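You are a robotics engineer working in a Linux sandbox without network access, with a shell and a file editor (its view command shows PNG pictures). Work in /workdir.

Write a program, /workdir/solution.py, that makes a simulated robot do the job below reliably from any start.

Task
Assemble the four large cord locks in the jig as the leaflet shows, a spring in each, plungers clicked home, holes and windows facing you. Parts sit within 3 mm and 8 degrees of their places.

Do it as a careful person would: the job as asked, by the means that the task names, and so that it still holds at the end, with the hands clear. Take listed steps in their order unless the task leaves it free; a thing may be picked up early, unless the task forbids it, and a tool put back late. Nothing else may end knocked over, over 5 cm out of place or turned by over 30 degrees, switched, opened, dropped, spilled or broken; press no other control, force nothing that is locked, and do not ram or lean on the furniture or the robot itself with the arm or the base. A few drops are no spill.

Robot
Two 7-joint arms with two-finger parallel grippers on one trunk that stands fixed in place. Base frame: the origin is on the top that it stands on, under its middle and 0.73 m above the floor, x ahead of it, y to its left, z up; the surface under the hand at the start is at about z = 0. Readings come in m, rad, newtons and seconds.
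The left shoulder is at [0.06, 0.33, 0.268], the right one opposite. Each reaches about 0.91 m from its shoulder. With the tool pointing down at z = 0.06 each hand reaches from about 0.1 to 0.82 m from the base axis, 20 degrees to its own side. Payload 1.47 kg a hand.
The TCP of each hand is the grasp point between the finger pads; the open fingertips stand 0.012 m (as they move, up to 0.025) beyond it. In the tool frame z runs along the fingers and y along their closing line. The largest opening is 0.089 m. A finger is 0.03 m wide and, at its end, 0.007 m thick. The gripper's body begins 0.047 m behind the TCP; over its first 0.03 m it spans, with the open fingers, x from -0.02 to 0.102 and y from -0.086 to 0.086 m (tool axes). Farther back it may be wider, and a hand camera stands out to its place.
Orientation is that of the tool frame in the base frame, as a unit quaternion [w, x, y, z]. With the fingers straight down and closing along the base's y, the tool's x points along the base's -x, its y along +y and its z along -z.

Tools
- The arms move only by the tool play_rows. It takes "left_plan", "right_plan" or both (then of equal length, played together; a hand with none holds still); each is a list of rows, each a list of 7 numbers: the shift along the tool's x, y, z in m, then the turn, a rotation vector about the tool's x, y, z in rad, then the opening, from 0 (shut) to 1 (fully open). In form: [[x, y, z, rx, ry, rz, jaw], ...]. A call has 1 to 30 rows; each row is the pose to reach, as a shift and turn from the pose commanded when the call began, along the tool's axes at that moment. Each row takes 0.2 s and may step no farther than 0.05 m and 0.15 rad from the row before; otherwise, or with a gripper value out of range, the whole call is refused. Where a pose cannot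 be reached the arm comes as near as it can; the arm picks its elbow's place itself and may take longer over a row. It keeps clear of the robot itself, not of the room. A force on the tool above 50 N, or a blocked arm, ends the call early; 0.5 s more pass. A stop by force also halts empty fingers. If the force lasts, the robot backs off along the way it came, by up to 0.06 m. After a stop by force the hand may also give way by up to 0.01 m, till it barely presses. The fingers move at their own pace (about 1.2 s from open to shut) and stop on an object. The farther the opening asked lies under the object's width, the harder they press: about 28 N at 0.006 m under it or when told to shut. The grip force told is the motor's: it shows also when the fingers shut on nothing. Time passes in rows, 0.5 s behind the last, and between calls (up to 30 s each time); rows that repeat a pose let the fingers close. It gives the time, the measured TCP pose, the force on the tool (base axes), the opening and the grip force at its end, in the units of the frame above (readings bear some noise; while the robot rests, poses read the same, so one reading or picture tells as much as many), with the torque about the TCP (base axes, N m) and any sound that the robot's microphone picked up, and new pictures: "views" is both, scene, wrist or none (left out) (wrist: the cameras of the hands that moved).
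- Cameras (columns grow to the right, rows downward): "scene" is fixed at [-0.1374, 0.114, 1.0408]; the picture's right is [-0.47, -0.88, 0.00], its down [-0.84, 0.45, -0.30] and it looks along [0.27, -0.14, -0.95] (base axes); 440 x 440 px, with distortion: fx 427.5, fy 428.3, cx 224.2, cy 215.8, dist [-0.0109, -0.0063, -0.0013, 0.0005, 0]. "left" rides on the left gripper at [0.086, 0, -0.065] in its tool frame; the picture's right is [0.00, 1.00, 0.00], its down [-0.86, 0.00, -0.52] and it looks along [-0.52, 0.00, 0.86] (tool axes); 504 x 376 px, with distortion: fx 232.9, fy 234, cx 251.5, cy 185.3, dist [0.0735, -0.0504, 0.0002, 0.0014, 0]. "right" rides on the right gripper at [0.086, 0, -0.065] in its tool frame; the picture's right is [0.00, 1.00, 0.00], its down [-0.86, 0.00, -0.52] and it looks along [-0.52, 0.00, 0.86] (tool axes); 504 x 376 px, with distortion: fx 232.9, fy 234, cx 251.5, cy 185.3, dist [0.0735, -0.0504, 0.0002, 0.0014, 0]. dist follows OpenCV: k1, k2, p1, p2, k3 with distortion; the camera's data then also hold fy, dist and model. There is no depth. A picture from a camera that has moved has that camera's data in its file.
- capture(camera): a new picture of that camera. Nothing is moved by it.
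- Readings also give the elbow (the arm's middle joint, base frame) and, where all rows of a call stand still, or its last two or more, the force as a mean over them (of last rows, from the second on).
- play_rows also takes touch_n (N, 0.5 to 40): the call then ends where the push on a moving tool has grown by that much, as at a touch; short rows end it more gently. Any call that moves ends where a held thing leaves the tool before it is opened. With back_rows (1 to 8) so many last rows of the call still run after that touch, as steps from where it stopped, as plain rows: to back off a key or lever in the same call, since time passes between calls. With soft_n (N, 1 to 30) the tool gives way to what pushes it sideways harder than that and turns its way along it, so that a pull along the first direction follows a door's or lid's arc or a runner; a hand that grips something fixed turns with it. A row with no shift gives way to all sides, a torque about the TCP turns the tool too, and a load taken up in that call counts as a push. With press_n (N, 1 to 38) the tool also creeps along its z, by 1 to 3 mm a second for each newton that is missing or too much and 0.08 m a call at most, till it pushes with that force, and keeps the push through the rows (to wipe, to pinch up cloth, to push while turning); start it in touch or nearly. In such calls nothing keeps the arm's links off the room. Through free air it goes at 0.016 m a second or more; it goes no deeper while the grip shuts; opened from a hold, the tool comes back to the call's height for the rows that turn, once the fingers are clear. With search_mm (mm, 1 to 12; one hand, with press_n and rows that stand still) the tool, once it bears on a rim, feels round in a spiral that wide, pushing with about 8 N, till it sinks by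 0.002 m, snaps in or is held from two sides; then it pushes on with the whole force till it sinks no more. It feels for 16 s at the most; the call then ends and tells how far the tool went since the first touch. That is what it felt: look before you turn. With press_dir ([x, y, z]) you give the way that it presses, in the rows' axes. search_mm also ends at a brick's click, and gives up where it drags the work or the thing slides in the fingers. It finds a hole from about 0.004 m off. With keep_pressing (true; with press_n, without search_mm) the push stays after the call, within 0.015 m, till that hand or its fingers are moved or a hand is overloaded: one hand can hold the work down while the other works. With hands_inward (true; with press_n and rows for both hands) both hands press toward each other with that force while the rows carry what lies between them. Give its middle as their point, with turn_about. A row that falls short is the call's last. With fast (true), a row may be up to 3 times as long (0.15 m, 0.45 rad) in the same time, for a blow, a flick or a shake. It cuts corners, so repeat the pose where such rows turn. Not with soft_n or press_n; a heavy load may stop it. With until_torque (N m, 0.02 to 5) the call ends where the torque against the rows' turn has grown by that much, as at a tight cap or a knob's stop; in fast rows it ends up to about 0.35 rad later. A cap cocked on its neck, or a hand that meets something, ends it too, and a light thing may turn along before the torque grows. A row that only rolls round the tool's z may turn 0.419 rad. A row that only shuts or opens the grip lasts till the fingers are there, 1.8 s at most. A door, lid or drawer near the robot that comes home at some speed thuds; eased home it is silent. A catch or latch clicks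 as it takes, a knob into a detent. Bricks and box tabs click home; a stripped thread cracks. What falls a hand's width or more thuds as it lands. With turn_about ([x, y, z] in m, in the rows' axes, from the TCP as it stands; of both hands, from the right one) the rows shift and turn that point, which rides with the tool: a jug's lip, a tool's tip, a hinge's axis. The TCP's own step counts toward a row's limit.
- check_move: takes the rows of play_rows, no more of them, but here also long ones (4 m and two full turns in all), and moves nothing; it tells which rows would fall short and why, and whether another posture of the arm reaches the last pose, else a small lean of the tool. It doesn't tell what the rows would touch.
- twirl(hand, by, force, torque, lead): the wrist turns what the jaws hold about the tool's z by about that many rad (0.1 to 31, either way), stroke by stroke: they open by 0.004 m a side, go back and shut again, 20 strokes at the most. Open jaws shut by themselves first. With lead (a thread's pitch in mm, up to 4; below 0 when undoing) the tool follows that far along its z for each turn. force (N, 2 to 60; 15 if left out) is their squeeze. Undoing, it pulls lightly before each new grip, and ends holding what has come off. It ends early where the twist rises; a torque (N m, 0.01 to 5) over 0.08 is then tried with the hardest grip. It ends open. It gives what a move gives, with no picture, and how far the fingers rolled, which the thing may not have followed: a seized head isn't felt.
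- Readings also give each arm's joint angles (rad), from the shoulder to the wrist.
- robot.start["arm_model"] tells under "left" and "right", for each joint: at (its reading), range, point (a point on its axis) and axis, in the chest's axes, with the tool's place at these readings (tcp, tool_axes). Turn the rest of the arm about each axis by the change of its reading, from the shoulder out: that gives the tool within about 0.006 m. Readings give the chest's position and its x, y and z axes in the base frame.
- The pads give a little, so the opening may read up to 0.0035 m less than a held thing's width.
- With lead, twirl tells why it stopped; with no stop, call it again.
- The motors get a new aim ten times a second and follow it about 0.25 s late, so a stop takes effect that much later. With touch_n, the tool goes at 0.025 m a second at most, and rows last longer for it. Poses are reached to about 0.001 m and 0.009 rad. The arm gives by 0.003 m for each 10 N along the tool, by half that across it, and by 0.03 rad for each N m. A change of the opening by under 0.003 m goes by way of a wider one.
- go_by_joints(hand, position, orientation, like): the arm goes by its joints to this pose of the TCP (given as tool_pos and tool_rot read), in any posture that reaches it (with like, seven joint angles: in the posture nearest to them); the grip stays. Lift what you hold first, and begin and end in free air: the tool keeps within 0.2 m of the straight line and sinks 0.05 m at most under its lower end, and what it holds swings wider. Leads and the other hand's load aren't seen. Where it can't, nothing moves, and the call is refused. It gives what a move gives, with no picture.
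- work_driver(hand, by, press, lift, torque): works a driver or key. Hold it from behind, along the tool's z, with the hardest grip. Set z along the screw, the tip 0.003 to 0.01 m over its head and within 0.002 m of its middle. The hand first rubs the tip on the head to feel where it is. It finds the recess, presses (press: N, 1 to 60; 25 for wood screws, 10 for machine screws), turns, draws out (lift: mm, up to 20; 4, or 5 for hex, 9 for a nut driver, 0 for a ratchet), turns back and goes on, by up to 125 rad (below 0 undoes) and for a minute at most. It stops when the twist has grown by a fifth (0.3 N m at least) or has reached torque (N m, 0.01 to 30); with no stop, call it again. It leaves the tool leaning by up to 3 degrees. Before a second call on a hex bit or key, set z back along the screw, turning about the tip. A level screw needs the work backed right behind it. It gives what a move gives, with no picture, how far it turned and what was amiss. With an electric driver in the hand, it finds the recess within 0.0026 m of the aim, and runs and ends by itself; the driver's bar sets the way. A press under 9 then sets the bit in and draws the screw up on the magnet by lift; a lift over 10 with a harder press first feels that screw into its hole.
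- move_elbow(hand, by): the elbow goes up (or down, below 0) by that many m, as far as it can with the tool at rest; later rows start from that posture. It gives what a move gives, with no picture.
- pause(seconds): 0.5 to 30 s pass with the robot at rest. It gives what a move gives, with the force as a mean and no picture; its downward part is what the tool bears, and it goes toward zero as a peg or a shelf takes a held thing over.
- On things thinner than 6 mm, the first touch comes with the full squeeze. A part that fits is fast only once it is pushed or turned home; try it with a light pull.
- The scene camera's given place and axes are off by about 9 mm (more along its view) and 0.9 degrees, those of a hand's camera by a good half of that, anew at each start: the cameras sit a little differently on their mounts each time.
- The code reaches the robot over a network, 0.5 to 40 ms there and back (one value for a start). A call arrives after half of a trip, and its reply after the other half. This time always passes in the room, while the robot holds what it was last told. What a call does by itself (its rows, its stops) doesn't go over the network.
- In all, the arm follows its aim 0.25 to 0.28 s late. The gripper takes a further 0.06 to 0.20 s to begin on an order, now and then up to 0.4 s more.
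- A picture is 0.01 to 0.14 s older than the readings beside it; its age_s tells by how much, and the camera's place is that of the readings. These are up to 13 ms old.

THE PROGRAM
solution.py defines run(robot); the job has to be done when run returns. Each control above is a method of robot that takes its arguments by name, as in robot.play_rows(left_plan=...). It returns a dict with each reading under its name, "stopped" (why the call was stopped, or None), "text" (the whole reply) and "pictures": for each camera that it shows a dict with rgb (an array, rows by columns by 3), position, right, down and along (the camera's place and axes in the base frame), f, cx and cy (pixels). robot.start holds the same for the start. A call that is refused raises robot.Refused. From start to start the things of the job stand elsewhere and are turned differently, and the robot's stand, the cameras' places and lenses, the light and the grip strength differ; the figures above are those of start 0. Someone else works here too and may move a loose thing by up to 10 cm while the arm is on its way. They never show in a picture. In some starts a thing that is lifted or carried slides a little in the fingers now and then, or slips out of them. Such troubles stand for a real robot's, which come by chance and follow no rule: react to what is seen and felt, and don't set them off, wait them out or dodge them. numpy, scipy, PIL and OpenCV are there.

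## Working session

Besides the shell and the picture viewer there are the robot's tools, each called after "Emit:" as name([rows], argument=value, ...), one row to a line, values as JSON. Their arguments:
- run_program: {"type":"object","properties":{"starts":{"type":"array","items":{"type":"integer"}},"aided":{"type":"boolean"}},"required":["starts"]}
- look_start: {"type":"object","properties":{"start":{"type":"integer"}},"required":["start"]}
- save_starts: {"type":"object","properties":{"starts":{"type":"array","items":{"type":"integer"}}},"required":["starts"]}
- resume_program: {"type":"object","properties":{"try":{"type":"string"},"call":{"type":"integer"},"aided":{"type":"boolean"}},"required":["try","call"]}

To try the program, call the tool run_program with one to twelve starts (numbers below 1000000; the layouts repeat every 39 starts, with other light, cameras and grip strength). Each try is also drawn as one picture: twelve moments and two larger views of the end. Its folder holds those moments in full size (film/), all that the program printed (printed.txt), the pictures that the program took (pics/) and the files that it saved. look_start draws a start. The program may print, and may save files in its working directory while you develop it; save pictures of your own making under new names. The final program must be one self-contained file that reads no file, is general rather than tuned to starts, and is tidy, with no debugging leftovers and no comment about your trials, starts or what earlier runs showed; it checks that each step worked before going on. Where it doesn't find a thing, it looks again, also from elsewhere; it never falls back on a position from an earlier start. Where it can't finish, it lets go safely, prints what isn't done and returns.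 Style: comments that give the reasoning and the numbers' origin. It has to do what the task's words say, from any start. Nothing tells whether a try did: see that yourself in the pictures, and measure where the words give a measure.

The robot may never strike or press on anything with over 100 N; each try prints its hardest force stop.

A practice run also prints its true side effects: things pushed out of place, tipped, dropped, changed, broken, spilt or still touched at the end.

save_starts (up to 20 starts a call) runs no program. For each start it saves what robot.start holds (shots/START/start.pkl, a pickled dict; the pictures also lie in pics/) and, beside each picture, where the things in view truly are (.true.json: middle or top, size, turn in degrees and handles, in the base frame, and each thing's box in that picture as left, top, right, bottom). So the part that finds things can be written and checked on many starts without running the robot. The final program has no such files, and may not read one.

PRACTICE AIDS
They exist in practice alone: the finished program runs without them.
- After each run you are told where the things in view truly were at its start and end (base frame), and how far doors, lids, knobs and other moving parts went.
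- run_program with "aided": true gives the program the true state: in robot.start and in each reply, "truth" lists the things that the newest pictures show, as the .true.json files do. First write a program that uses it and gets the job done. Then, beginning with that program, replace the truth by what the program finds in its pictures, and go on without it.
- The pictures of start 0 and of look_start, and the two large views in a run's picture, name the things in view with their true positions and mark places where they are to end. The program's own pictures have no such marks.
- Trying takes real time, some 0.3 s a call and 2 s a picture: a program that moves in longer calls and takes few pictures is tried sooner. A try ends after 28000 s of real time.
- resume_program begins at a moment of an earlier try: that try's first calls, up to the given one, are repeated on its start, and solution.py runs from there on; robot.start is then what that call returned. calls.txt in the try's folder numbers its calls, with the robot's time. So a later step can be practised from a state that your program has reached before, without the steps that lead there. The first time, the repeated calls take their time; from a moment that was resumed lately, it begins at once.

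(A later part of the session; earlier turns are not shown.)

Emit:
run_program(starts=[118,119,121,128,129,130,143,117], aided=true)

```text
start 118: the program ran to its end; ended at 812 s after 360 calls; force stops 0; side effects: none; picture: runs/027_start118/film.png
truly, at the start (base frame, m): large lock shell middle [0.4, 0.385, 0.011], turned -37.0 degrees; lock spring middle [0.374, 0.257, 0.007], turned 146.0 degrees; large lock shell middle [0.138, 0.266, 0.011], turned 134.0 degrees; large lock shell middle [0.227, 0.271, 0.011], turned 9.0 degrees; lock spring middle [0.269, 0.14, 0.007], turned -62.0 degrees; large lock shell middle [0.216, 0.368, 0.011], turned -91.0 degrees; lock spring middle [0.473, -0.059, 0.007], turned 7.0 degrees; large lock plunger middle [0.229, -0.071, 0.01], turned 175.0 degrees; large lock plunger middle [0.252, 0.197, 0.01], turned -63.0 degrees; large lock plunger middle [0.471, 0.115, 0.01], turned 41.0 degrees; large lock plunger middle [0.366, -0.182, 0.01], turned -4.0 degrees; spring block middle [0.41, 0.12, 0.006], turned -90.0 degrees; stock carton middle [0.635, 0.403, 0.147], turned -85.0 degrees; cord lock leaflet middle [0.598, 0.123, 0.133], turned -90.0 degrees; stock carton middle [0.635, 0.397, 0.105], turned -89.0 degrees; stock carton middle [0.635, 0.403, 0.063], turned -93.0 degrees
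truly, at the end (base frame, m): large lock shell middle [0.314, 0.095, 0.026], turned -90.0 degrees; lock spring middle [0.314, 0.095, 0.024], turned -126.0 degrees; large lock shell middle [0.316, 0.145, 0.026], turned -90.0 degrees; large lock shell middle [0.315, 0.195, 0.026], turned -90.0 degrees; large lock shell middle [0.316, 0.045, 0.026], turned -90.0 degrees; large lock plunger middle [0.314, 0.095, 0.037], turned -89.0 degrees; large lock plunger middle [0.316, 0.145, 0.037], turned -90.0 degrees; large lock plunger middle [0.315, 0.195, 0.037], turned 91.0 degrees; large lock plunger middle [0.316, 0.045, 0.037], turned 90.0 degrees; red buckle body middle [0.253, -0.342, 0.006], turned -80.0 degrees; black buckle body middle [0.344, -0.342, 0.007], turned -82.0 degrees; buckle leaflet middle [0.604, -0.58, 0.133], turned -90.0 degrees; blue buckle body middle [0.426, -0.343, 0.006], turned -84.0 degrees; stock carton middle [0.635, 0.403, 0.147], turned -85.0 degrees; green buckle body middle [0.263, -0.267, 0.006], turned -95.0 degrees; yellow buckle body middle [0.344, -0.27, 0.006], turned -104.0 degrees
Setback: the plunger does not enter shell 4.
All four locks are assembled.

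start 119: the program ran to its end; ended at 1568 s after 675 calls; force stops 0; side effects: none; picture: runs/027_start119/film.png
truly, at the start (base frame, m): large lock shell middle [0.293, 0.426, 0.011], turned -126.0 degrees; large lock shell middle [0.175, 0.318, 0.011], turned 93.0 degrees; lock spring middle [0.275, 0.033, 0.007], turned -46.0 degrees; large lock shell middle [0.269, 0.079, 0.011], turned -98.0 degrees; lock spring middle [0.419, 0.288, 0.007], turned -13.0 degrees; large lock shell middle [0.159, 0.199, 0.011], turned -155.0 degrees; lock spring middle [0.259, -0.035, 0.007], turned -127.0 degrees; large lock plunger middle [0.443, -0.03, 0.01], turned -43.0 degrees; large lock plunger middle [0.275, -0.004, 0.01], turned -163.0 degrees; large lock plunger middle [0.355, 0.16, 0.01], turned 65.0 degrees; large lock plunger middle [0.226, 0.003, 0.01], turned 58.0 degrees; cord lock leaflet middle [0.604, 0.12, 0.133], turned -90.0 degrees; spring block middle [0.41, 0.12, 0.006], turned -90.0 degrees; stock carton middle [0.635, 0.403, 0.147], turned -85.0 degrees; cord spool middle [0.625, -0.15, 0.038], turned -160.0 degrees; stock carton middle [0.635, 0.397, 0.105], turned -89.0 degrees
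truly, at the end (base frame, m): large lock shell middle [0.315, 0.096, 0.026], turned -91.0 degrees; large lock shell middle [0.314, 0.045, 0.026], turned 89.0 degrees; large lock shell middle [0.315, 0.194, 0.026], turned 89.0 degrees; lock spring middle [0.315, 0.096, 0.024], turned 177.0 degrees; large lock shell middle [0.315, 0.145, 0.026], turned -90.0 degrees; large lock plunger middle [0.315, 0.096, 0.037], turned -90.0 degrees; large lock plunger middle [0.315, 0.145, 0.037], turned 91.0 degrees; large lock plunger middle [0.315, 0.194, 0.037], turned -92.0 degrees; large lock plunger middle [0.314, 0.045, 0.037], turned -89.0 degrees; red buckle body middle [0.253, -0.342, 0.006], turned -80.0 degrees; black buckle body middle [0.344, -0.342, 0.007], turned -82.0 degrees; buckle leaflet middle [0.604, -0.58, 0.133], turned -90.0 degrees; stock carton middle [0.635, 0.403, 0.147], turned -85.0 degrees; green buckle body middle [0.263, -0.267, 0.006], turned -95.0 degrees; yellow buckle body middle [0.344, -0.27, 0.006], turned -104.0 degrees; stock carton middle [0.635, 0.397, 0.105], turned -89.0 degrees
Setback: the left arm was stopped on its way.
Setback: the right arm was stopped on its way.
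Setback: the steel spring is not where it was.
SPRING 4 leans [34]
SPRING 4 leans [34]
The spring in shell 4 leans; rocking the shell.
All four locks are assembled.

start 121: the program ran to its end; ended at 868 s after 376 calls; force stops 0; side effects: none; picture: runs/027_start121/film.png
truly, at the start (base frame, m): large lock shell middle [0.243, 0.474, 0.011], turned -110.0 degrees; lock spring middle [0.394, 0.324, 0.007], turned 102.0 degrees; large lock shell middle [0.171, 0.541, 0.011], turned -162.0 degrees; lock spring middle [0.294, 0.235, 0.007], turned 14.0 degrees; large lock shell middle [0.324, 0.73, 0.011], turned 45.0 degrees; lock spring middle [0.413, 0.262, 0.007], turned 62.0 degrees; large lock shell middle [0.408, 0.6, 0.011], turned -129.0 degrees; large lock plunger middle [0.444, 0.291, 0.01], turned -61.0 degrees; large lock plunger middle [0.455, 0.478, 0.01], turned 69.0 degrees; large lock plunger middle [0.352, 0.116, 0.01], turned -160.0 degrees; large lock plunger middle [0.162, 0.314, 0.01], turned 120.0 degrees; cord spool middle [0.605, -0.005, 0.038], turned -52.0 degrees; blue buckle body middle [0.426, -0.043, 0.006], turned -84.0 degrees; yellow buckle body middle [0.344, 0.03, 0.006], turned -104.0 degrees; black buckle body middle [0.344, -0.042, 0.007], turned -82.0 degrees; cord spool middle [0.625, 0.15, 0.038], turned -160.0 degrees
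truly, at the end (base frame, m): large lock shell middle [0.316, 0.345, 0.026], turned 89.0 degrees; lock spring middle [0.314, 0.394, 0.024], turned -43.0 degrees; large lock shell middle [0.314, 0.394, 0.026], turned -89.0 degrees; large lock shell middle [0.314, 0.445, 0.026], turned 90.0 degrees; large lock plunger middle [0.314, 0.445, 0.037], turned -92.0 degrees; large lock plunger middle [0.314, 0.394, 0.037], turned -91.0 degrees; large lock plunger middle [0.316, 0.345, 0.037], turned 90.0 degrees; spring block middle [0.41, 0.42, 0.006], turned -90.0 degrees; cord lock leaflet middle [0.592, 0.416, 0.133], turned -91.0 degrees; stock carton middle [0.635, 0.703, 0.147], turned -85.0 degrees; stock carton middle [0.635, 0.697, 0.105], turned -89.0 degrees
SPRING 3 upright [2]
SPRING 4 leans [22]
SPRING 4 leans [22]
The spring in shell 4 leans; rocking the shell.
SPRING 4 upright [2]
All four locks are assembled.

start 128: the program ran to its end; ended at 1206 s after 521 calls; force stops 0; side effects: none; picture: runs/027_start128/film.png
truly, at the start (base frame, m): large lock shell middle [0.199, 0.034, 0.011], turned 26.0 degrees; lock spring middle [0.396, 0.053, 0.007], turned -76.0 degrees; large lock shell middle [0.133, -0.011, 0.011], turned -14.0 degrees; lock spring middle [0.282, 0.222, 0.007], turned 172.0 degrees; large lock shell middle [0.05, 0.226, 0.011], turned 60.0 degrees; lock spring middle [0.417, -0.042, 0.007], turned -121.0 degrees; large lock shell middle [0.404, 0.258, 0.011], turned -83.0 degrees; lock spring middle [0.341, 0.175, 0.007], turned -129.0 degrees; large lock plunger middle [0.214, -0.255, 0.01], turned -63.0 degrees; large lock plunger middle [0.22, -0.099, 0.01], turned -19.0 degrees; large lock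 plunger middle [0.154, -0.156, 0.01], turned -42.0 degrees; large lock plunger middle [0.306, -0.051, 0.01], turned 91.0 degrees; stock carton middle [0.585, 0.353, 0.147], turned -85.0 degrees; stock carton middle [0.585, 0.347, 0.105], turned -89.0 degrees; stock carton middle [0.585, 0.353, 0.063], turned -93.0 degrees; cord lock leaflet middle [0.554, 0.07, 0.133], turned -90.0 degrees
truly, at the end (base frame, m): large lock shell middle [0.264, 0.145, 0.026], turned -90.0 degrees; large lock shell middle [0.265, 0.094, 0.026], turned -89.0 degrees; lock spring middle [0.265, 0.046, 0.024], turned -135.0 degrees; large lock shell middle [0.265, 0.046, 0.026], turned 90.0 degrees; large lock shell middle [0.265, -0.004, 0.026], turned 89.0 degrees; large lock plunger middle [0.265, 0.046, 0.037], turned -90.0 degrees; large lock plunger middle [0.265, -0.004, 0.037], turned -90.0 degrees; large lock plunger middle [0.264, 0.145, 0.037], turned 101.0 degrees; large lock plunger middle [0.265, 0.094, 0.037], turned -90.0 degrees; black buckle body middle [0.294, -0.392, 0.007], turned -82.0 degrees; buckle leaflet middle [0.554, -0.63, 0.133], turned -90.0 degrees; red buckle body middle [0.203, -0.392, 0.006], turned -80.0 degrees; blue buckle body middle [0.376, -0.393, 0.006], turned -84.0 degrees; yellow buckle body middle [0.294, -0.32, 0.006], turned -104.0 degrees; stock carton middle [0.585, 0.353, 0.147], turned -85.0 degrees; green buckle body middle [0.213, -0.317, 0.006], turned -95.0 degrees
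Setback: the plunger has turned in the fingers.
Setback: the black plunger slipped out of the fingers.
Setback: the black plunger slipped out of the fingers.
All four locks are assembled.

start 129: the program ran to its end; ended at 889 s after 386 calls; force stops 0; side effects: none; picture: runs/027_start129/film.png
truly, at the start (base frame, m): large lock shell middle [0.131, 0.058, 0.011], turned -163.0 degrees; lock spring middle [0.272, 0.233, 0.007], turned -70.0 degrees; large lock shell middle [0.065, 0.216, 0.011], turned -19.0 degrees; lock spring middle [0.298, 0.209, 0.007], turned 170.0 degrees; large lock shell middle [0.08, 0.133, 0.011], turned -88.0 degrees; lock spring middle [0.22, -0.208, 0.007], turned 117.0 degrees; large lock shell middle [0.416, 0.208, 0.011], turned 119.0 degrees; lock spring middle [0.308, 0.164, 0.007], turned 51.0 degrees; large lock plunger middle [0.226, 0.148, 0.01], turned 3.0 degrees; large lock plunger middle [0.172, 0.002, 0.01], turned -93.0 degrees; large lock plunger middle [0.423, 0.003, 0.01], turned 152.0 degrees; large lock plunger middle [0.306, -0.011, 0.01], turned 23.0 degrees; cord lock leaflet middle [0.561, 0.073, 0.133], turned -90.0 degrees; stock carton middle [0.585, 0.353, 0.147], turned -85.0 degrees; spring block middle [0.36, 0.07, 0.006], turned -90.0 degrees; stock carton middle [0.585, 0.347, 0.105], turned -89.0 degrees
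truly, at the end (base frame, m): large lock shell middle [0.265, 0.145, 0.026], turned -92.0 degrees; lock spring middle [0.264, 0.045, 0.024], turned 176.0 degrees; large lock shell middle [0.266, 0.095, 0.026], turned 89.0 degrees; large lock shell middle [0.264, 0.045, 0.026], turned -90.0 degrees; large lock shell middle [0.264, -0.005, 0.026], turned -92.0 degrees; large lock plunger middle [0.265, 0.145, 0.037], turned 90.0 degrees; large lock plunger middle [0.266, 0.095, 0.037], turned -90.0 degrees; large lock plunger middle [0.264, 0.045, 0.037], turned -91.0 degrees; large lock plunger middle [0.264, -0.005, 0.037], turned 92.0 degrees; black buckle body middle [0.294, -0.392, 0.007], turned -82.0 degrees; buckle leaflet middle [0.554, -0.63, 0.133], turned -90.0 degrees; red buckle body middle [0.203, -0.392, 0.006], turned -80.0 degrees; blue buckle body middle [0.376, -0.393, 0.006], turned -84.0 degrees; yellow buckle body middle [0.294, -0.32, 0.006], turned -104.0 degrees; stock carton middle [0.585, 0.353, 0.147], turned -85.0 degrees; green buckle body middle [0.213, -0.317, 0.006], turned -95.0 degrees
SPRING 3 leans [18]
SPRING 3 leans [18]
The spring in shell 3 leans; rocking the shell.
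All four locks are assembled.

start 130: the program ran to its end; ended at 1016 s after 439 calls; force stops 0; side effects: none; picture: runs/027_start130/film.png
truly, at the start (base frame, m): large lock shell middle [0.305, 0.669, 0.011], turned -66.0 degrees; large lock shell middle [0.244, 0.651, 0.011], turned -147.0 degrees; large lock shell middle [0.216, 0.775, 0.011], turned -165.0 degrees; large lock shell middle [0.411, 0.73, 0.011], turned -156.0 degrees; large lock plunger middle [0.167, 0.228, 0.01], turned 112.0 degrees; large lock plunger middle [0.068, 0.172, 0.01], turned -13.0 degrees; large lock plunger middle [0.222, 0.28, 0.01], turned 116.0 degrees; large lock plunger middle [0.321, 0.189, 0.01], turned 25.0 degrees; cord spool middle [0.505, 0.045, 0.038], turned -52.0 degrees; cord spool middle [0.565, 0.12, 0.038], turned -104.0 degrees; cord spool middle [0.525, 0.2, 0.038], turned -160.0 degrees; blue buckle body middle [0.326, 0.007, 0.006], turned -84.0 degrees; yellow buckle body middle [0.244, 0.08, 0.006], turned -104.0 degrees; black buckle body middle [0.244, 0.008, 0.007], turned -82.0 degrees; buckle leaflet middle [0.504, -0.23, 0.133], turned -90.0 degrees; green buckle body middle [0.163, 0.083, 0.006], turned -95.0 degrees
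truly, at the end (base frame, m): large lock shell middle [0.216, 0.545, 0.026], turned -91.0 degrees; lock spring middle [0.214, 0.444, 0.024], turned -137.0 degrees; large lock shell middle [0.215, 0.495, 0.026], turned 90.0 degrees; large lock shell middle [0.215, 0.444, 0.026], turned 89.0 degrees; large lock shell middle [0.213, 0.395, 0.026], turned 89.0 degrees; large lock plunger middle [0.215, 0.444, 0.037], turned -91.0 degrees; large lock plunger middle [0.214, 0.395, 0.037], turned 90.0 degrees; large lock plunger middle [0.215, 0.495, 0.037], turned 91.0 degrees; cord lock leaflet middle [0.485, 0.467, 0.133], turned -89.0 degrees; spring block middle [0.31, 0.47, 0.006], turned -90.0 degrees; stock carton middle [0.535, 0.753, 0.147], turned -85.0 degrees; stock carton middle [0.535, 0.747, 0.105], turned -89.0 degrees; stock carton middle [0.535, 0.753, 0.063], turned -93.0 degrees; stock carton middle [0.535, 0.747, 0.021], turned -88.0 degrees
SPRING 3 leans [26]
SPRING 3 leans [26]
The spring in shell 3 leans; rocking the shell.
All four locks are assembled.

start 143: the program ran to its end; ended at 913 s after 395 calls; force stops 0; side effects: none; picture: runs/027_start143/film.png
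truly, at the start (base frame, m): large lock shell middle [0.25, 0.522, 0.011], turned -102.0 degrees; lock spring middle [0.197, 0.296, 0.007], turned -17.0 degrees; large lock shell middle [0.339, 0.652, 0.011], turned -24.0 degrees; lock spring middle [0.275, 0.223, 0.007], turned 115.0 degrees; large lock shell middle [0.173, 0.522, 0.011], turned -15.0 degrees; lock spring middle [0.394, 0.711, 0.007], turned -23.0 degrees; large lock shell middle [0.413, 0.658, 0.011], turned 116.0 degrees; large lock plunger middle [0.119, 0.4, 0.01], turned -49.0 degrees; large lock plunger middle [0.301, 0.172, 0.01], turned -47.0 degrees; large lock plunger middle [0.351, 0.378, 0.01], turned -83.0 degrees; large lock plunger middle [0.36, 0.193, 0.01], turned 87.0 degrees; blue buckle body middle [0.426, 0.007, 0.006], turned -84.0 degrees; cord spool middle [0.605, 0.045, 0.038], turned -52.0 degrees; black buckle body middle [0.344, 0.008, 0.007], turned -82.0 degrees; yellow buckle body middle [0.344, 0.08, 0.006], turned -104.0 degrees; buckle leaflet middle [0.604, -0.23, 0.133], turned -90.0 degrees
truly, at the end (base frame, m): large lock shell middle [0.316, 0.545, 0.026], turned 90.0 degrees; large lock shell middle [0.315, 0.496, 0.026], turned -90.0 degrees; large lock shell middle [0.316, 0.444, 0.026], turned -90.0 degrees; large lock shell middle [0.314, 0.394, 0.027], turned 90.0 degrees; lock spring middle [0.316, 0.444, 0.024], turned 106.0 degrees; large lock plunger middle [0.316, 0.444, 0.037], turned -89.0 degrees; large lock plunger middle [0.315, 0.496, 0.037], turned -89.0 degrees; large lock plunger middle [0.316, 0.545, 0.037], turned -93.0 degrees; large lock plunger middle [0.314, 0.394, 0.037], turned 89.0 degrees; spring block middle [0.41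, 0.47, 0.006], turned -90.0 degrees; cord lock leaflet middle [0.565, 0.463, 0.133], turned -90.0 degrees
SPRING 1 upright [2]
SPRING 4 leans [52]
SPRING 4 leans [52]
The spring in shell 4 leans; rocking the shell.
All four locks are assembled.

start 117: the program ran to its end; ended at 936 s after 430 calls; force stops 0; side effects: none; picture: runs/027_start117/film.png
truly, at the start (base frame, m): large lock shell middle [0.104, 0.074, 0.011], turned 163.0 degrees; lock spring middle [0.202, 0.089, 0.007], turned -134.0 degrees; large lock shell middle [0.387, 0.218, 0.011], turned 64.0 degrees; large lock shell middle [0.123, 0.195, 0.011], turned 102.0 degrees; large lock shell middle [0.215, 0.179, 0.011], turned -106.0 degrees; lock spring middle [0.212, -0.13, 0.007], turned 121.0 degrees; large lock plunger middle [0.351, -0.046, 0.01], turned 6.0 degrees; large lock plunger middle [0.128, -0.235, 0.01], turned -15.0 degrees; large lock plunger middle [0.222, 0.06, 0.01], turned -4.0 degrees; large lock plunger middle [0.467, -0.182, 0.01], turned 71.0 degrees; stock carton middle [0.585, 0.353, 0.147], turned -85.0 degrees; stock carton middle [0.585, 0.347, 0.105], turned -89.0 degrees; stock carton middle [0.585, 0.353, 0.063], turned -93.0 degrees; cord lock leaflet middle [0.55, 0.067, 0.133], turned -88.0 degrees; stock carton middle [0.585, 0.347, 0.021], turned -88.0 degrees; spring block middle [0.36, 0.07, 0.006], turned -90.0 degrees
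truly, at the end (base frame, m): large lock shell middle [0.267, 0.145, 0.026], turned 91.0 degrees; large lock shell middle [0.265, -0.006, 0.026], turned -92.0 degrees; large lock shell middle [0.264, 0.045, 0.026], turned 89.0 degrees; lock spring middle [0.264, 0.045, 0.024], turned 12.0 degrees; large lock shell middle [0.263, 0.095, 0.026], turned -90.0 degrees; large lock plunger middle [0.264, 0.045, 0.037], turned -90.0 degrees; large lock plunger middle [0.265, -0.006, 0.037], turned -89.0 degrees; large lock plunger middle [0.267, 0.145, 0.037], turned -90.0 degrees; large lock plunger middle [0.263, 0.095, 0.037], turned 90.0 degrees; black buckle body middle [0.294, -0.392, 0.007], turned -82.0 degrees; buckle leaflet middle [0.554, -0.63, 0.133], turned -90.0 degrees; red buckle body middle [0.203, -0.392, 0.006], turned -80.0 degrees; blue buckle body middle [0.376, -0.393, 0.006], turned -84.0 degrees; yellow buckle body middle [0.294, -0.32, 0.006], turned -104.0 degrees; stock carton middle [0.585, 0.353, 0.147], turned -85.0 degrees; green buckle body middle [0.213, -0.317, 0.006], turned -95.0 degrees
Setback: the left arm was stopped on its way.
All four locks are assembled.
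```

```bash
cd /workdir && grep -n "turned in\|slipped\|Setback" runs/027_start128/trace.txt; awk '/plunger/{f=1} f' runs/027_start128/trace.txt | cut -c1-220 | head -120
```

```text
307:Setback: the plunger has turned in the fingers.
311:Setback: the black plunger slipped out of the fingers.
430:Setback: the black plunger slipped out of the fingers.
     #66 plunger [0.154, -0.156, 0.01] y-42 t0 
       update_map blpl-0 stsp-1 bepl16 blpl14 stsp-3 blpl-1 stsp-1 bepl10 blpl17
       add seen black plunger [ 151.3 -156.6    9.5] b13.6 -> black plunger [ 151.  -156.6    9.5] b50.0 y-41.4 hs0.38 es1.07
211 [504+0.9] do/attempt/take_turn/fetch/find/study/go_close/can_follow left REFUSED ['(row 22: the arm would meet the other arm; short by 0.008 m and 0.035 rad; no clear posture reaches the last p']
213 [505+4.3] do/attempt/take_turn/fetch/find/study/go_close t497 l 29 [ 156.5 -124.8   54.2] [81.7  0.1] o 0.0438 g 0.1 F [1.6, -0.3, 0.2] 
     #67 plunger [0.154, -0.156, 0.01] y-42 t0 
       add seen black plunger [ 152.9 -156.     9.5] b10.1 -> black plunger [ 152.8 -156.5    9.5] b50.0 y-41.4 hs0.44 es1.99
215 [510+3.6] do/attempt/take_turn/fetch/find/study/go_close t503 l 24 [ 184.3 -147.5   55.4] [15.7  0.3] o 0.0438 g 0.1 F [0.1, -0.6, -0.6] 
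     #68 plunger [0.154, -0.156, 0.01] y-42 t0 
       add seen black plunger [ 152.8 -156.1    9.5] b10.9 -> black plunger [ 152.8 -156.4    9.5] b50.0 y-41.6 hs0.51 es3.25
216 [514+1.4] do/attempt/take_turn/fetch/find/study/go_close/can_follow left REFUSED ['(row 25: the arm would meet the other arm; short by 0.001 m and 0.087 rad; no clear posture reaches the last p']
218 [516+2.9] do/attempt/take_turn/fetch/find/study/go_close t509 l 23 [ 163.4 -157.2   82.3] [149.2  22.2] o 0.0438 g 0.1 F [-0.5, 1.1, -0.4] 
219 [519+3.7] do/attempt/take_turn/fetch/find/study/go_close t514 l 22 [ 139.1 -182.4   59. ] [-118.6   37.8] o 0.0438 g 0.0 F [-0.4, 0.0, -0.1] 
     #69 plunger [0.154, -0.156, 0.01] y-42 t0 
       add seen black plunger [ 152.1 -157.6    9.5] b13.7 -> black plunger [ 152.7 -156.5    9.5] b50.0 y-43.8 hs0.75 es4.41
221 [523+3.9] do/attempt/take_turn/fetch/find/study/go_close t519 l 20 [ 127.5 -170.3   59.6] [-151.    37.9] o 0.0438 g 0.1 F [0.5, -0.4, -0.1] 
     #70 plunger [0.154, -0.156, 0.01] y-42 t0 
       add seen black plunger [ 151.6 -157.2    9.5] b11.5 -> black plunger [ 152.6 -156.5    9.5] b50.0 y-42.6 hs0.96 es5.54
223 [528+3.8] do/attempt/take_turn/fetch/find/study/go_close t526 l 30 [ 157.4 -149.2   82.1] [88.5 -0.2] o 0.0438 g 0.1 F [0.4, -0.7, 0.9] 
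224 [532+5.2] do/attempt/take_turn/fetch/find/study/go_close t532 l 29 [ 169.7 -183.1   54.8] [-59.7   0.1] o 0.0438 g 0.1 F [-0.1, -0.6, -0.8] 
     #71 plunger [0.154, -0.156, 0.01] y-42 t0 
       add seen beige plunger [ 153.1 -156.4    9.5] b8.6 -> black plunger [ 152.7 -156.4    9.5] b50.0 y-42.6 hs0.96 es6.06
225 [539+1.4] do/attempt/take_turn/fetch/pick/grip/hover/raise_elbow move_elbow  [[0.151, 0.1776, 0.5071], [-0.0668, -0.3188, 0.5365]] t: 534.3 left_tool_pos: [0.1699, -0.1831, 0.0548] left_tool_rot: [0.001, 0.498, 0.867
227 [540+4.6] do/attempt/take_turn/fetch/pick/grip/hover t541 l 29 [ 153.3 -156.2   55.8] [47.   0.2] o 0.0219 g 0.0 F [0.2, -0.2, -0.3] 
     #72 plunger [0.154, -0.156, 0.01] y-42 t0 
       add seen black plunger [ 152.8 -156.5    9.5] b13.9 -> black plunger [ 152.8 -156.4    9.5] b50.0 y-42.6 hs1.05 es6.23
228 [546+1.4] do/attempt/take_turn/fetch/pick/grip/feel_for/straight t542 l 4 [ 153.5 -155.1   36.7] [47.   0.1] o 0.0219 g 0.0 F [-0.2, 0.9, -0.6] 
229 [547+2.0] do/attempt/take_turn/fetch/pick/grip/set_jaw t544 l 1 [ 152.6 -155.1   36.7] [47.3  0.1] o 0.0145 g 11.5 F [0.7, 0.1, 0.0] 
230 [549+2.0] do/attempt/take_turn/fetch/pick/lift t546 l 7 [ 153.3 -156.3   92.1] [47.3  0.1] o 0.0145 g 11.7 F [0.2, -1.0, 0.4] 
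232 [551+3.8] do/attempt/take_turn/put_plunger/bring_over t550 l 17 [261.9  42.2  92.4] [134.2  -0.2] o 0.0142 g 11.9 F [0.3, -0.5, -0.2] 
233 [555+4.2] do/attempt/take_turn/put_plunger/bring_over t554 l 16 [265.  145.5  78.1] [179.7  -0.3] o 0.0142 g 12.6 F [-0.3, -0.2, 0.2] 
     #73 shell [0.265, 0.144, 0.026] y89 t0 tool[ 0.2  1.1 52. ]; spring [0.265, 0.144, 0.024] y-16 t0 tool[ 0.2  1.1 54. ]; plunger [0.265, 0.145, 0.051] y-77 t1 tool[ 0.4  0.1 27. ] held[ 0.   0.  27.2]
Setback: the plunger has turned in the fingers.
234 [559+1.5] do/attempt/recover/lift t555 l 6 [265.8 145.1  92.7] [179.7  -0.3] o 0.0142 g 12.4 F [0.1, -1.0, -0.1] 
236 [562+3.9] do/attempt/recover/set_down t559 l 15 [186.2 111.   93.1] [169.7  -0.2] o 0.0142 g 12.3 F [1.0, -0.6, -0.2] 
237 [565+2.7] do/attempt/recover/set_down/feel_for/straight t562 l 12 [185.4 109.8  55.2] [169.7  -0.1] o 0.0099 g 0.1 F [0.1, -0.3, 0.1] {'stopped': 'stopped in row 10 (left hand): the held thing left the tool; the comm
Setback: the black plunger slipped out of the fingers.
238 [568+1.4] do/attempt/recover/lift t564 l 6 [185.7 109.5  81.1] [169.7  -0.1] o 0.0099 g 0.0 F [0.6, 0.8, -0.1] 
240 [570+2.3] do/attempt/recover/survey/look_somewhere_new t566 l 9 [115.9  92.  139.8] [148.2   0. ] o 0.0891 g 0.2 F [0.1, 0.0, -0.1] 
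     #74 shell [0.265, -0.005, 0.026] y89 t0 
       update_map blpl-0 stsp-1 bepl16 blpl14 stsp-3 blpl-1 stsp-1 bepl10 blpl4
       update_map blpl-0 stsp-1 bepl16 blpl14 stsp-3 blpl-1 stsp-1 bepl10 blpl4
242 [574+2.3] do/attempt/recover/survey/look_somewhere_new t570 l 10 [262.5  82.7 140.5] [174.3   0. ] o 0.0883 g 0.1 F [0.3, -0.4, -0.1] 
     #75 spring [0.266, 0.095, 0.024] y15 t0; shell [0.266, 0.095, 0.026] y-90 t0; spring [0.265, -0.004, 0.024] y-55 t0; shell [0.265, -0.005, 0.026] y89 t0 
       update_map blpl-4 stsp-1 blpl14 stsp-3 blpl-1 stsp-1 bepl17 blpl6 bepl12
       update_map blpl-4 stsp-1 blpl14 stsp-3 blpl-1 stsp-1 bepl17 blpl6 bepl12
244 [578+2.8] do/attempt/recover/survey/look_somewhere_new t574 l 14 [115.8  90.7 140.3] [-122.1   -0.1] o 0.0883 g 0.1 F [0.3, 0.5, 0.1] 
     #76 shell [0.265, -0.005, 0.026] y89 t0 
       update_map blpl-4 stsp-1 blpl14 stsp-3 blpl-1 stsp-1 bepl17 bepl12 blpl7
245 [582+1.3] do/attempt/recover/survey/look_somewhere_new/raise_elbow move_elbow  [[0.0207, 0.4797, 0.5231], [-0.0668, -0.3188, 0.5365]] t: 575.5 left_tool_pos: [0.1159, 0.0908, 0.14] left_tool_rot: [0.001, 0.875, 0.484
247 [583+2.4] do/attempt/recover/survey/look_somewhere_new t578 l 11 [277.8 215.2 140. ] [-117.9    0. ] o 0.0892 g 0.1 F [-1.1, 0.4, 0.0] 
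     #77 shell [0.265, -0.005, 0.026] y89 t0 
       update_map blpl-4 stsp-1 blpl14 stsp-3 bepl17 bepl12 blpl9
248 [586+1.3] do/attempt/recover/survey/look_somewhere_new/raise_elbow move_elbow  [[-0.0388, 0.4577, 0.5164], [-0.0668, -0.3188, 0.5365]] t: 579.8 left_tool_pos: [0.2776, 0.2153, 0.1398] left_tool_rot: [-0.001, 0.857, 0
250 [588+3.3] do/attempt/recover/survey/look_somewhere_new t584 l 16 [ 184.2 -124.4  140.1] [-119.9   -0.3] o 0.0888 g 0.0 F [0.4, -0.8, 0.1] 
     #78 spring [0.265, -0.004, 0.024] y-55 t0; shell [0.265, -0.005, 0.026] y89 t0 
       update_map blpl-4 stsp-1 stsp-3 bepl12 blpl9 blpl16 bepl19 bepl-3 stsp-4
252 [592+3.3] do/attempt/recover/survey/look_somewhere_new t589 l 20 [ 23.8 163.4 139.3] [167.6  -0. ] o 0.0888 g 0.1 F [0.2, -0.7, -0.2] 
     #79 shell [0.265, -0.005, 0.026] y89 t0 
       update_map blpl-4 stsp-1 stsp-3 bepl12 blpl9 blpl16 bepl19 bepl-3 stsp-4
254 [597+3.3] do/attempt/recover/survey/look_somewhere_new t593 l 16 [341.1  51.8 139.3] [135.4   0.1] o 0.0886 g 0.0 F [-0.3, -0.2, 0.2] 
     #80 shell [0.265, -0.005, 0.026] y89 t0 
       update_map stsp-5 stsp-3 blpl9 blpl16 bepl-3 stsp-4 bepl20 bepl13
256 [601+2.7] do/attempt/recover/survey/look_somewhere_new t597 l 14 [228.6 306.6 140.7] [82.1  0.1] o 0.0888 g 0.0 F [-0.3, 0.4, 0.0] 
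     #81 shell [0.265, -0.005, 0.026] y89 t0 
       update_map stsp-5 stsp-3 blpl9 blpl16 bepl-3 stsp-4 bepl20 bepl13
257 [604+1.1] do/attempt/recover/survey/look_somewhere_new/raise_elbow move_elbow  [[-0.1807, 0.4249, 0.4167], [-0.0673, -0.317, 0.5349]] t: 598.5 left_tool_pos: [0.2283, 0.3068, 0.1408] left_tool_rot: [0.001, -0.657, 0.
259 [605+2.4] do/attempt/recover/survey/look_somewhere_new t602 l 12 [ 24.  163.4 140.1] [77.7  0.2] o 0.0889 g 0.1 F [-0.4, 0.0, -0.6] 
     #82 shell [0.265, -0.005, 0.026] y89 t0 
       update_map stsp-5 stsp-3 blpl16 bepl-3 stsp-4 bepl20 bepl13 blpl10
260 [608+1.5] do/attempt/recover/survey/look_somewhere_new/raise_elbow move_elbow  [[-0.0512, 0.585, 0.3774], [-0.0663, -0.3181, 0.5362]] t: 603.7 left_tool_pos: [0.024, 0.1635, 0.1401] left_tool_rot: [0.001, -0.627, 0.7
262 [610+2.9] do/attempt/recover/survey/look_somewhere_new t607 l 15 [138.   19.3 139.7] [103.8   0.1] o 0.0885 g 0.0 F [0.0, -1.1, -0.7] 
     #83 spring [0.265, -0.004, 0.024] y-55 t0; shell [0.265, -0.005, 0.026] y89 t0 
       update_map stsp-3 blpl16 bepl-3 bepl20 blpl12 bepl15 stsp-1
263 [615+1.5] do/attempt/take_turn/fetch/find/study/go_close/raise_elbow move_elbow  [[0.0159, 0.3822, 0.5593], [-0.0663, -0.3181, 0.5362]] t: 609.3 left_tool_pos: [0.1381, 0.0194, 0.1399] left_tool_rot: [-0.002, 0.787, 
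265 [616+2.8] do/attempt/take_turn/fetch/find/study/go_close t613 l 16 [181.3 152.   59.2] [90.1 37.9] o 0.0439 g 0.1 F [0.4, 0.1, -0.5] 
     #84 plunger [0.182, 0.123, 0.007] y23 t89 
       update_map stsp-3 blpl16 bepl-3 bepl20 bepl15 stsp-1 blpl14
       add seen black plunger [180.8 124.8   7. ] b12.2 axis[-0.38  0.92  0.  ] -> black plunger [180.5 124.8   7. ] b50.0 axis[-0.34  0.94  0.  ] hs0.00 es0.22
267 [620+4.0] do/attempt/take_turn/fetch/find/study/go_close t618 l 20 [167.6 149.   60. ] [119.8  37.9] o 0.0439 g 0.0 F [1.3, 1.4, 0.0] 
     #85 plunger [0.182, 0.123, 0.007] y23 t89 
       add seen black plunger [180.4 124.4   7. ] b13.8 axis[-0.38  0.92  0.  ] -> black plunger [180.5 124.4   7. ] b50.0 axis[-0.34  0.94  0.  ] hs0.00 es0.52
269 [625+3.1] do/attempt/take_turn/fetch/find/study/go_close t624 l 21 [189.7 119.8  83.8] [73.3 15.1] o 0.0439 g 0.1 F [-0.1, -0.2, -0.1] 
270 [628+4.2] do/attempt/take_turn/fetch/find/study/go_close t628 l 20 [209.2 124.5  59.7] [ 0.5 38.1] o 0.0439 g 0.1 F [0.0, 0.1, 0.4] 
     #86 plunger [0.182, 0.123, 0.007] y23 t89 
       add seen black plunger [181.1 123.5   7. ] b9.4 axis[-0.38  0.92  0.  ] -> black plunger [180.6 123.9   7. ] b50.0 axis[-0.34  0.94  0.  ] hs0.00 es0.52
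271 [633+1.1] do/attempt/take_turn/fetch/move_into_open/pick/grip/hover/raise_elbow move_elbow  [[-0.0054, 0.3839, 0.555], [-0.0653, -0.3197, 0.5348]] t: 629.7 left_tool_pos: [0.2092, 0.1245, 0.0598] left_tool_rot: [0.32
273 [635+2.6] do/attempt/take_turn/fetch/move_into_open/pick/grip/hover t633 l 16 [183.9 124.1  81.1] [74.6 12.4] o 0.0315 g 0.3 F [-0.6, -0.2, 0.4] 
274 [637+2.9] do/attempt/take_turn/fetch/move_into_open/pick/grip/hover t637 l 15 [180.6 124.3  55.5] [110.2   0. ] o 0.0315 g 0.1 F [0.5, -0.2, -0.6] 
     #87 plunger [0.182, 0.123, 0.007] y23 t89 
       add seen black plunger [181.7 121.5   9.5] b4.8 -> black plunger [180.9 124.    7. ] b50.0 axis[-0.34  0.94  0.  ] hs0.00 es0.64
275 [640+1.7] do/attempt/take_turn/fetch/move_into_open/pick/grip/feel_for/straight t639 l 6 [181.7 125.   28.1] [110.2   0.1] o 0.0315 g 0.1 F [0.4, 0.5, 0.8] 
276 [642+1.4] do/attempt/take_turn/fetch/move_into_open/pick/grip/set_jaw t641 l 1 [181.7 125.   28. ] [110.2   0.1] o 0.0137 g 13.3 F [-0.3, 1.0, 0.0] 
277 [643+3.2] do/attempt/take_turn/fetch/move_into_open/pick/lift t643 l 8 [181.2 124.2  92.2] [110.2   0.1] o 0.0137 g 13.7 F [0.5, 0.2, -0.7] 
279 [648+3.4] do/attempt/take_turn/fetch/move_into_open/set_down t646 l 12 [185.2 109.7  92.9] [100.2  -0.1] o 0.0137 g 13.4 F [-0.4, 0.1, 0.3] 
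280 [651+4.5] do/attempt/take_turn/fetch/move_into_open/set_down/feel_for/straight t650 l 13 [185.  110.5  28.2] [100.2  -0.1] o 0.0137 g 13.6 F [1.3, 0.0, 0.8] {'stopped': 'stopped in row 13 (left hand): the force on th
281 [656+0.9] do/attempt/take_turn/fetch/move_into_open/set_down/let_go/set_jaw t651 l 1 [185.1 110.5  28.2] [100.1  -0.1] o 0.0217 g 0.1 F [-0.7, 0.1, 0.6] 
282 [657+1.2] do/attempt/take_turn/fetch/move_into_open/set_down/let_go/lift t652 l 6 [185.1 110.7  81. ] [100.1  -0.1] o 0.0217 g 0.0 F [-0.3, -0.1, 0.3] 
284 [658+2.8] do/attempt/take_turn/fetch/find/study/go_close t656 l 16 [185.  138.3  58.9] [89.7 38.1] o 0.0436 g 0.2 F [0.0, 0.9, -0.5] 
     #88 plunger [0.186, 0.109, 0.007] y12 t90 
       update_map stsp-3 blpl16 bepl-3 bepl20 bepl15 stsp-1 blpl52
       add seen black plunger [184.5 102.3   9.5] b9.2 -> black plunger [184.2 110.4   7. ] b50.0 axis[-0.17  0.98  0.  ] hs0.00 es0.33
286 [662+3.8] do/attempt/take_turn/fetch/find/study/go_close t661 l 20 [171.1 134.9  59.6] [119.7  38.2] o 0.0436 g 0.0 F [0.1, 0.4, -0.8] 
     #89 plunger [0.186, 0.109, 0.007] y12 t90 
       add seen black plunger [185.  110.1   7. ] b4.6 axis[0. 1. 0.] -> black plunger [184.1 110.2   7. ] b50.0 axis[-0.17  0.98  0.  ] hs0.00 es0.48
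288 [667+3.3] do/attempt/take_turn/fetch/find/study/go_close t666 l 19 [186.4  93.3  81.7] [-140.2   14.4] o 0.0436 g 0.1 F [1.1, 0.5, 0.3] 
289 [670+3.1] do/attempt/take_turn/fetch/find/study/go_close t670 l 18 [189.8  79.8  55.3] [-80.3  -0. ] o 0.0436 g 0.1 F [0.6, 0.7, -0.8] 
     #90 plunger [0.186, 0.109, 0.007] y12 t90 
       add seen black plunger [184.7 108.3   9.5] b1.2 -> black plunger [184.4 110.    7. ] b50.0 axis[-0.17  0.98  0.  ] hs0.00 es0.57
290 [674+0.8] do/attempt/take_turn/fetch/find/study/go_close/raise_elbow move_elbow  [[0.0207, 0.3415, 0.5648], [-0.0653, -0.3197, 0.5348]] t: 671.9 left_tool_pos: [0.1897, 0.0798, 0.0552] left_tool_rot: [-0.002, 0.645, 
292 [675+4.4] do/attempt/take_turn/fetch/find/study/go_close t678 l 29 [156.4 110.8  59.9] [179.9  38.2] o 0.0436 g 0.0 F [0.1, 0.2, -0.7] 
     #91 plunger [0.186, 0.109, 0.007] y12 t90 
       add seen black plunger [185.4 108.8   7. ] b5.9 axis[-0.38  0.92  0.  ] -> black plunger [184.5 109.3   7. ] b50.0 axis[-0.17  0.98  0.  ] hs0.00 es0.57
294 [680+4.9] do/attempt/take_turn/fetch/move_into_open/pick/grip/hover t685 l 29 [182.1 128.   56. ] [-80.  -0.] o 0.0215 g 0.1 F [0.8, -0.3, 0.8] 
     #92 plunger [0.186, 0.109, 0.007] y12 t90 
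       add seen black plunger [184.4 110.8   9.5] b3.9 -> black plunger [185.1 109.2   7. ] b50.0 axis[-0.17  0.98  0.  ] hs0.00 es1.01
295 [685+1.5] do/attempt/take_turn/fetch/move_into_open/pick/grip/feel_for/straight t687 l 6 [182.9 127.2  28.2] [-80.  -0.] o 0.0215 g 0.0 F [0.1, -0.3, 0.0] 
296 [687+0.9] do/attempt/take_turn/fetch/move_into_open/pick/grip/set_jaw t688 l 1 [182.9 127.1  28.2] [-80.  -0.] o 0.0142 g 14.3 F [0.4, -0.2, 1.1] 
297 [688+2.4] do/attempt/take_turn/fetch/move_into_open/pick/lift t690 l 8 [183.6 127.6  93.1] [-80.  -0.] o 0.0142 g 13.3 F [0.0, 0.0, 0.3] 
298 [690+1.2] do/attempt/take_turn/fetch/move_into_open/set_down/raise_elbow move_elbow  [[-0.0093, 0.4378, 0.5356], [-0.0653, -0.3197, 0.5348]] t: 691.8 left_tool_pos: [0.1835, 0.1275, 0.0932] left_tool_rot: [-0.001, 0.
```

```bash
cd /workdir && cat dev/log.py; cat ev.py; cat why.py
```

```text
# ================= development shim: logging =================
import pickle, sys, time, traceback
np.set_printoptions(suppress=True, precision=4, linewidth=200)
_view_init = View.__init__
def _vi(self, picture, *a, **k):
    _view_init(self, picture, *a, **k); self.picture = picture
View.__init__ = _vi
import builtins
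TRACE = open('trace.txt', 'w'); BRIEF = []
def print(*a, **k):
    builtins.print(*a, file=TRACE, flush=True); t = ' '.join(map(str, a))
    if not t[:1].isdigit() and not t.startswith('   ') and BRIEF.count(t) < 2: BRIEF.append(t); builtins.print(t[:200])
LOG = []; POSES = []; LIMIT = globals().get('LIMIT', 1800); NOTE = {}
def _stack():
    f = sys._getframe(2); names = []; loc = {}
    while f is not None and f.f_code.co_name != 'run':
        n = f.f_code.co_name
        if n not in ('follow', 'call', '<genexpr>', '<listcomp>', 'assemble', 'travel', 'move'): names.append(n)
        for k in ('part', 'nest', 'arm'):
            if k in f.f_locals and k not in loc: loc[k] = f.f_locals[k]
        f = f.f_back
    return names[::-1], loc
def lock_truth(reply):
    return [t for t in reply.get('truth', []) if 'lock ' in t['name'] and 'leaflet' not in t['name']]
def _pack(p): return p and dict(kind=p.kind.name, colour=p.colour, centre=p.centre.copy(), axis=p.axis.copy(), hole=None if p.hole is None else p.hole.copy(), belief=p.belief)
def _say(p): return f"{p} {(p.centre*1000).round(1)} b{p.belief:.1f}" + ('' if p.hole is None else f" y{wrap(bearing(p.hole)-np.pi/2,np.pi)/DEG:.1f}") + ('' if p.upright else f" axis{p.axis.round(2)}")
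class Spy:
    def __init__(s, robot):
        s.r = robot; s.start = robot.start; s.Refused = robot.Refused; s.n = 0; s.t0 = time.time(); s.job = None
        for c, p in s.start['pictures'].items(): p['truth'] = s.start.get('truth', [])
    def __getattr__(s, name):
        def call(*a, **kw):
            if time.time() - s.t0 > LIMIT: raise SystemExit
            t = time.time(); rep = getattr(s.r, name)(*a, **kw); s.n += 1
            names, loc = _stack(); side = 'left' if 'left_plan' in kw else 'right'
            head = f"{s.n} [{t-s.t0:.0f}+{time.time()-t:.1f}] {'/'.join(names)}"
            if name == 'check_move':
                if 'every row is in reach' not in rep: print(head, side, 'REFUSED', [v[v.find('('):][:110] for k, v in rep.items() if 'short' in k])
                return rep
            extra = {k: (v[:90] if isinstance(v, str) else v) for k, v in rep.items() if v and (k in ('stopped', 'heard') or 'short' in k)}
            if name == 'play_rows':
                R = Rotation.from_quat(np.roll(rep[side + '_tool_rot'], -1)).as_matrix(); p = pose_of(rep[side + '_tool_pos'], R)
                POSES.append((side, p, rep[side + '_joint angles'], rep[side + '_elbow']))
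                print(head, f"t{rep['t']:.0f}", side[0], len(kw[side + '_plan']), (p[:3] * 1000).round(1), (wrap(p[3:]) / DEG).round(1), 'o', rep[side + '_opening'], 'g', rep[side + '_grip_force'], 'F', rep[side + '_wrist_force'], extra or '')
                if not rep['stopped'] and s.job and 'touch_n' not in kw and ('short' in rep['text'] or 'could not' in rep['text']): print('     TEXT', rep['text'][:300].replace('\n', ' '))
            else: print(head, name, extra or '', [rep.get(k + '_elbow') for k in ('left', 'right')], rep.get('text', '')[:100].replace('\n', ' '))
            for c, p in rep.get('pictures', {}).items():
                p['truth'] = rep.get('truth', [])
                arm = next((a for a in s.job.arms if a.side == c), None); b = s.job.bench
                part = loc.get('part'); held = arm and arm.held; nest = loc.get('nest')
                LOG.append(dict(n=s.n, tag='/'.join(names), cam=c, pic=p, opening=rep.get(c + '_opening', 0), mount=arm and arm.mount, jig=b and (b.centre, b.yaw),
                                part=_pack(part), nest=nest and nest.number, held=_pack(held), note=dict(NOTE),
                                nests=b and [{k.name: _pack(q) for k, q in n.parts.items()} for n in b.nests]))
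                if arm:
                    v = View(p); near = [t for t in lock_truth(rep) if level_distance(t['centre'], v.tool_place) < 0.02 or (part and level_distance(t['centre'], part.centre) < 0.02 and not held)
                                         or (nest and not part and level_distance(t['centre'], nest.centre) < 0.02)]
                    print('     #%d' % (len(LOG) - 1), '; '.join(f"{t['name'].split()[-1]} {t['centre']} y{wrap(t['yaw'],180):.0f} t{t['tilt']}" + (f" tool{(v.to_tool(np.array(t['centre']))*1000).round(1)}" if held else '') for t in near), f'held{(held.centre*1000).round(1)}' if held else '')
            return rep
        return call
def _after(cls, name, say):
    f = getattr(cls, name)
    def call(self, *a, **k):
        r = f(self, *a, **k); print('      ', name, say(self, r, *a)); return r
    setattr(cls, name, call)
_after(Study, 'add', lambda s, r, *a: (f"seen {_say(s.looks[-1].seen)} -> {_say(s.part)} hs{s.hole_score:.2f} es{s.end_score:.2f}" if r else 'NOT SEEN'))
_after(Finder, 'update_map', lambda s, r, *a: ' '.join(f"{(p.colour or 's')[:2]}{p.kind.name[:2]}{p.belief:.0f}" for p in s.bench.parts))
_Job_init = Mover.__init__
def _ji(self, robot, *a):
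    robot.job = self; _Job_init(self, robot, *a)
Mover.__init__ = _ji
_run = run
def run(robot):
    try: _run(Spy(robot))
    except SystemExit: print('WATCHDOG')
    except Exception: traceback.print_exc(file=sys.stdout); raise
    finally:
        for i in range(0, len(LOG), 50): pickle.dump(LOG[i:i + 50], open(f'log_{i // 50:02d}.pkl', 'wb'))
        pickle.dump(POSES, open('poses.pkl', 'wb'))
# compact event list of a trace
import sys,re
L=open(f'runs/{sys.argv[1]}/trace.txt').read().splitlines(); a,b=(int(x) for x in sys.argv[2:4]) if len(sys.argv)>3 else (0,9999); n=0; o=[]
for l in L:
    m=re.match(r'(\d+) \[(\d+)\+([\d.]+)\] (\S*) (.*)',l)
    if m: n=int(m[1])
    if not a<=n<=b: continue
    if m:
        k=m[4].split('/'); p=re.search(r' ([lr]) \d+ \[([^]]*)\] \[([^]]*)\]',m[5]); pp=p and p[1]+','.join(f'{float(x):.0f}' for x in (p[2]+' '+p[3]).split())
        if 'can_follow' in k: o.append('X')
        elif 'raise_elbow' in k: o.append('')
        elif 'unwind' in k: o.append('U')
        elif 'park' in k: o.append('P')
        elif k[-1]=='look_somewhere_new': o.append('s'+p[1])
        elif k[-1]=='go_close': o.append('c')
        elif k[-1]=='set_jaw' and 'grip' in k: o.append(f"{n}:GRIP({pp} {re.search(r' o (\S+) g (\S+)',m[5])[0]})")
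        elif k[-1]=='set_jaw': o.append(f"{n}:{'DOWN' if 'set_down' in k else k[0].upper()}({pp})\n")
        if 'heard' in m[5]: o.append(re.search(r"'heard': '[^']*'",m[5])[0][9:])
    elif l.startswith(('Setback','The ')): o.append(f'{n}:'+l+'\n')
    elif ' add ' in l: o.append('NO' if 'NOT' in l else re.sub(r'(\w\w)\w+ (\w\w)\w+ \[ *(\S+) +(\S+).*?\] (b\S+).*',r'\1\2(\3,\4)\5',l.split('seen ')[1].split(' ->')[0])+('T' if 'axis' in l.split('->')[1] else ''))
t=re.sub(' +',' ',' '.join(o))
for w in ('sl','sr','c NO','X'): t=re.sub(r'(?:%s ){3,}'%w,lambda m:f'{w}*{m[0].count(w)} ',t)
print(t)
# why was a part not sighted?  why.py RUN kind x y
from ld import *
run,kind=sys.argv[1:3]; c=np.array([float(sys.argv[3]),float(sys.argv[4]),K[kind].height/2]); ims=[]; o=[]
for r,i,e in ents(run):
    v=vw(e); b=bn(e); p=v.project(c)
    if v.in_frame(p,5) and np.linalg.norm(v.place-c)<0.3 and true_part(e,kind,c) and len(ims)<14:
        for n in b.nests: n.parts={}
        sc=Scene(v,b); q=sc.best(K[kind],c,.006); cand=sc.candidates(); k=[j for j,x in enumerate(cand) if sc.covers(q,x)]
        o.append(f"#{i} {e['tag'][-9:]} d{np.linalg.norm(v.place-c)*1000:.0f} b{q.belief:.1f} {q.colour} off{level_distance(q.centre,c)*1000:.0f} shows{int(sc.shows(q))}{int(sc.within_range(c))} cand{k[:2]}")
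        ims.append(label(crop(v,c,.04,150),i))
print('\n'.join(o))
while len(ims)%7: ims.append(0*ims[0])
cv2.imwrite('v/a.png',np.vstack([np.hstack(ims[i:i+7]) for i in range(0,len(ims),7)]))
```

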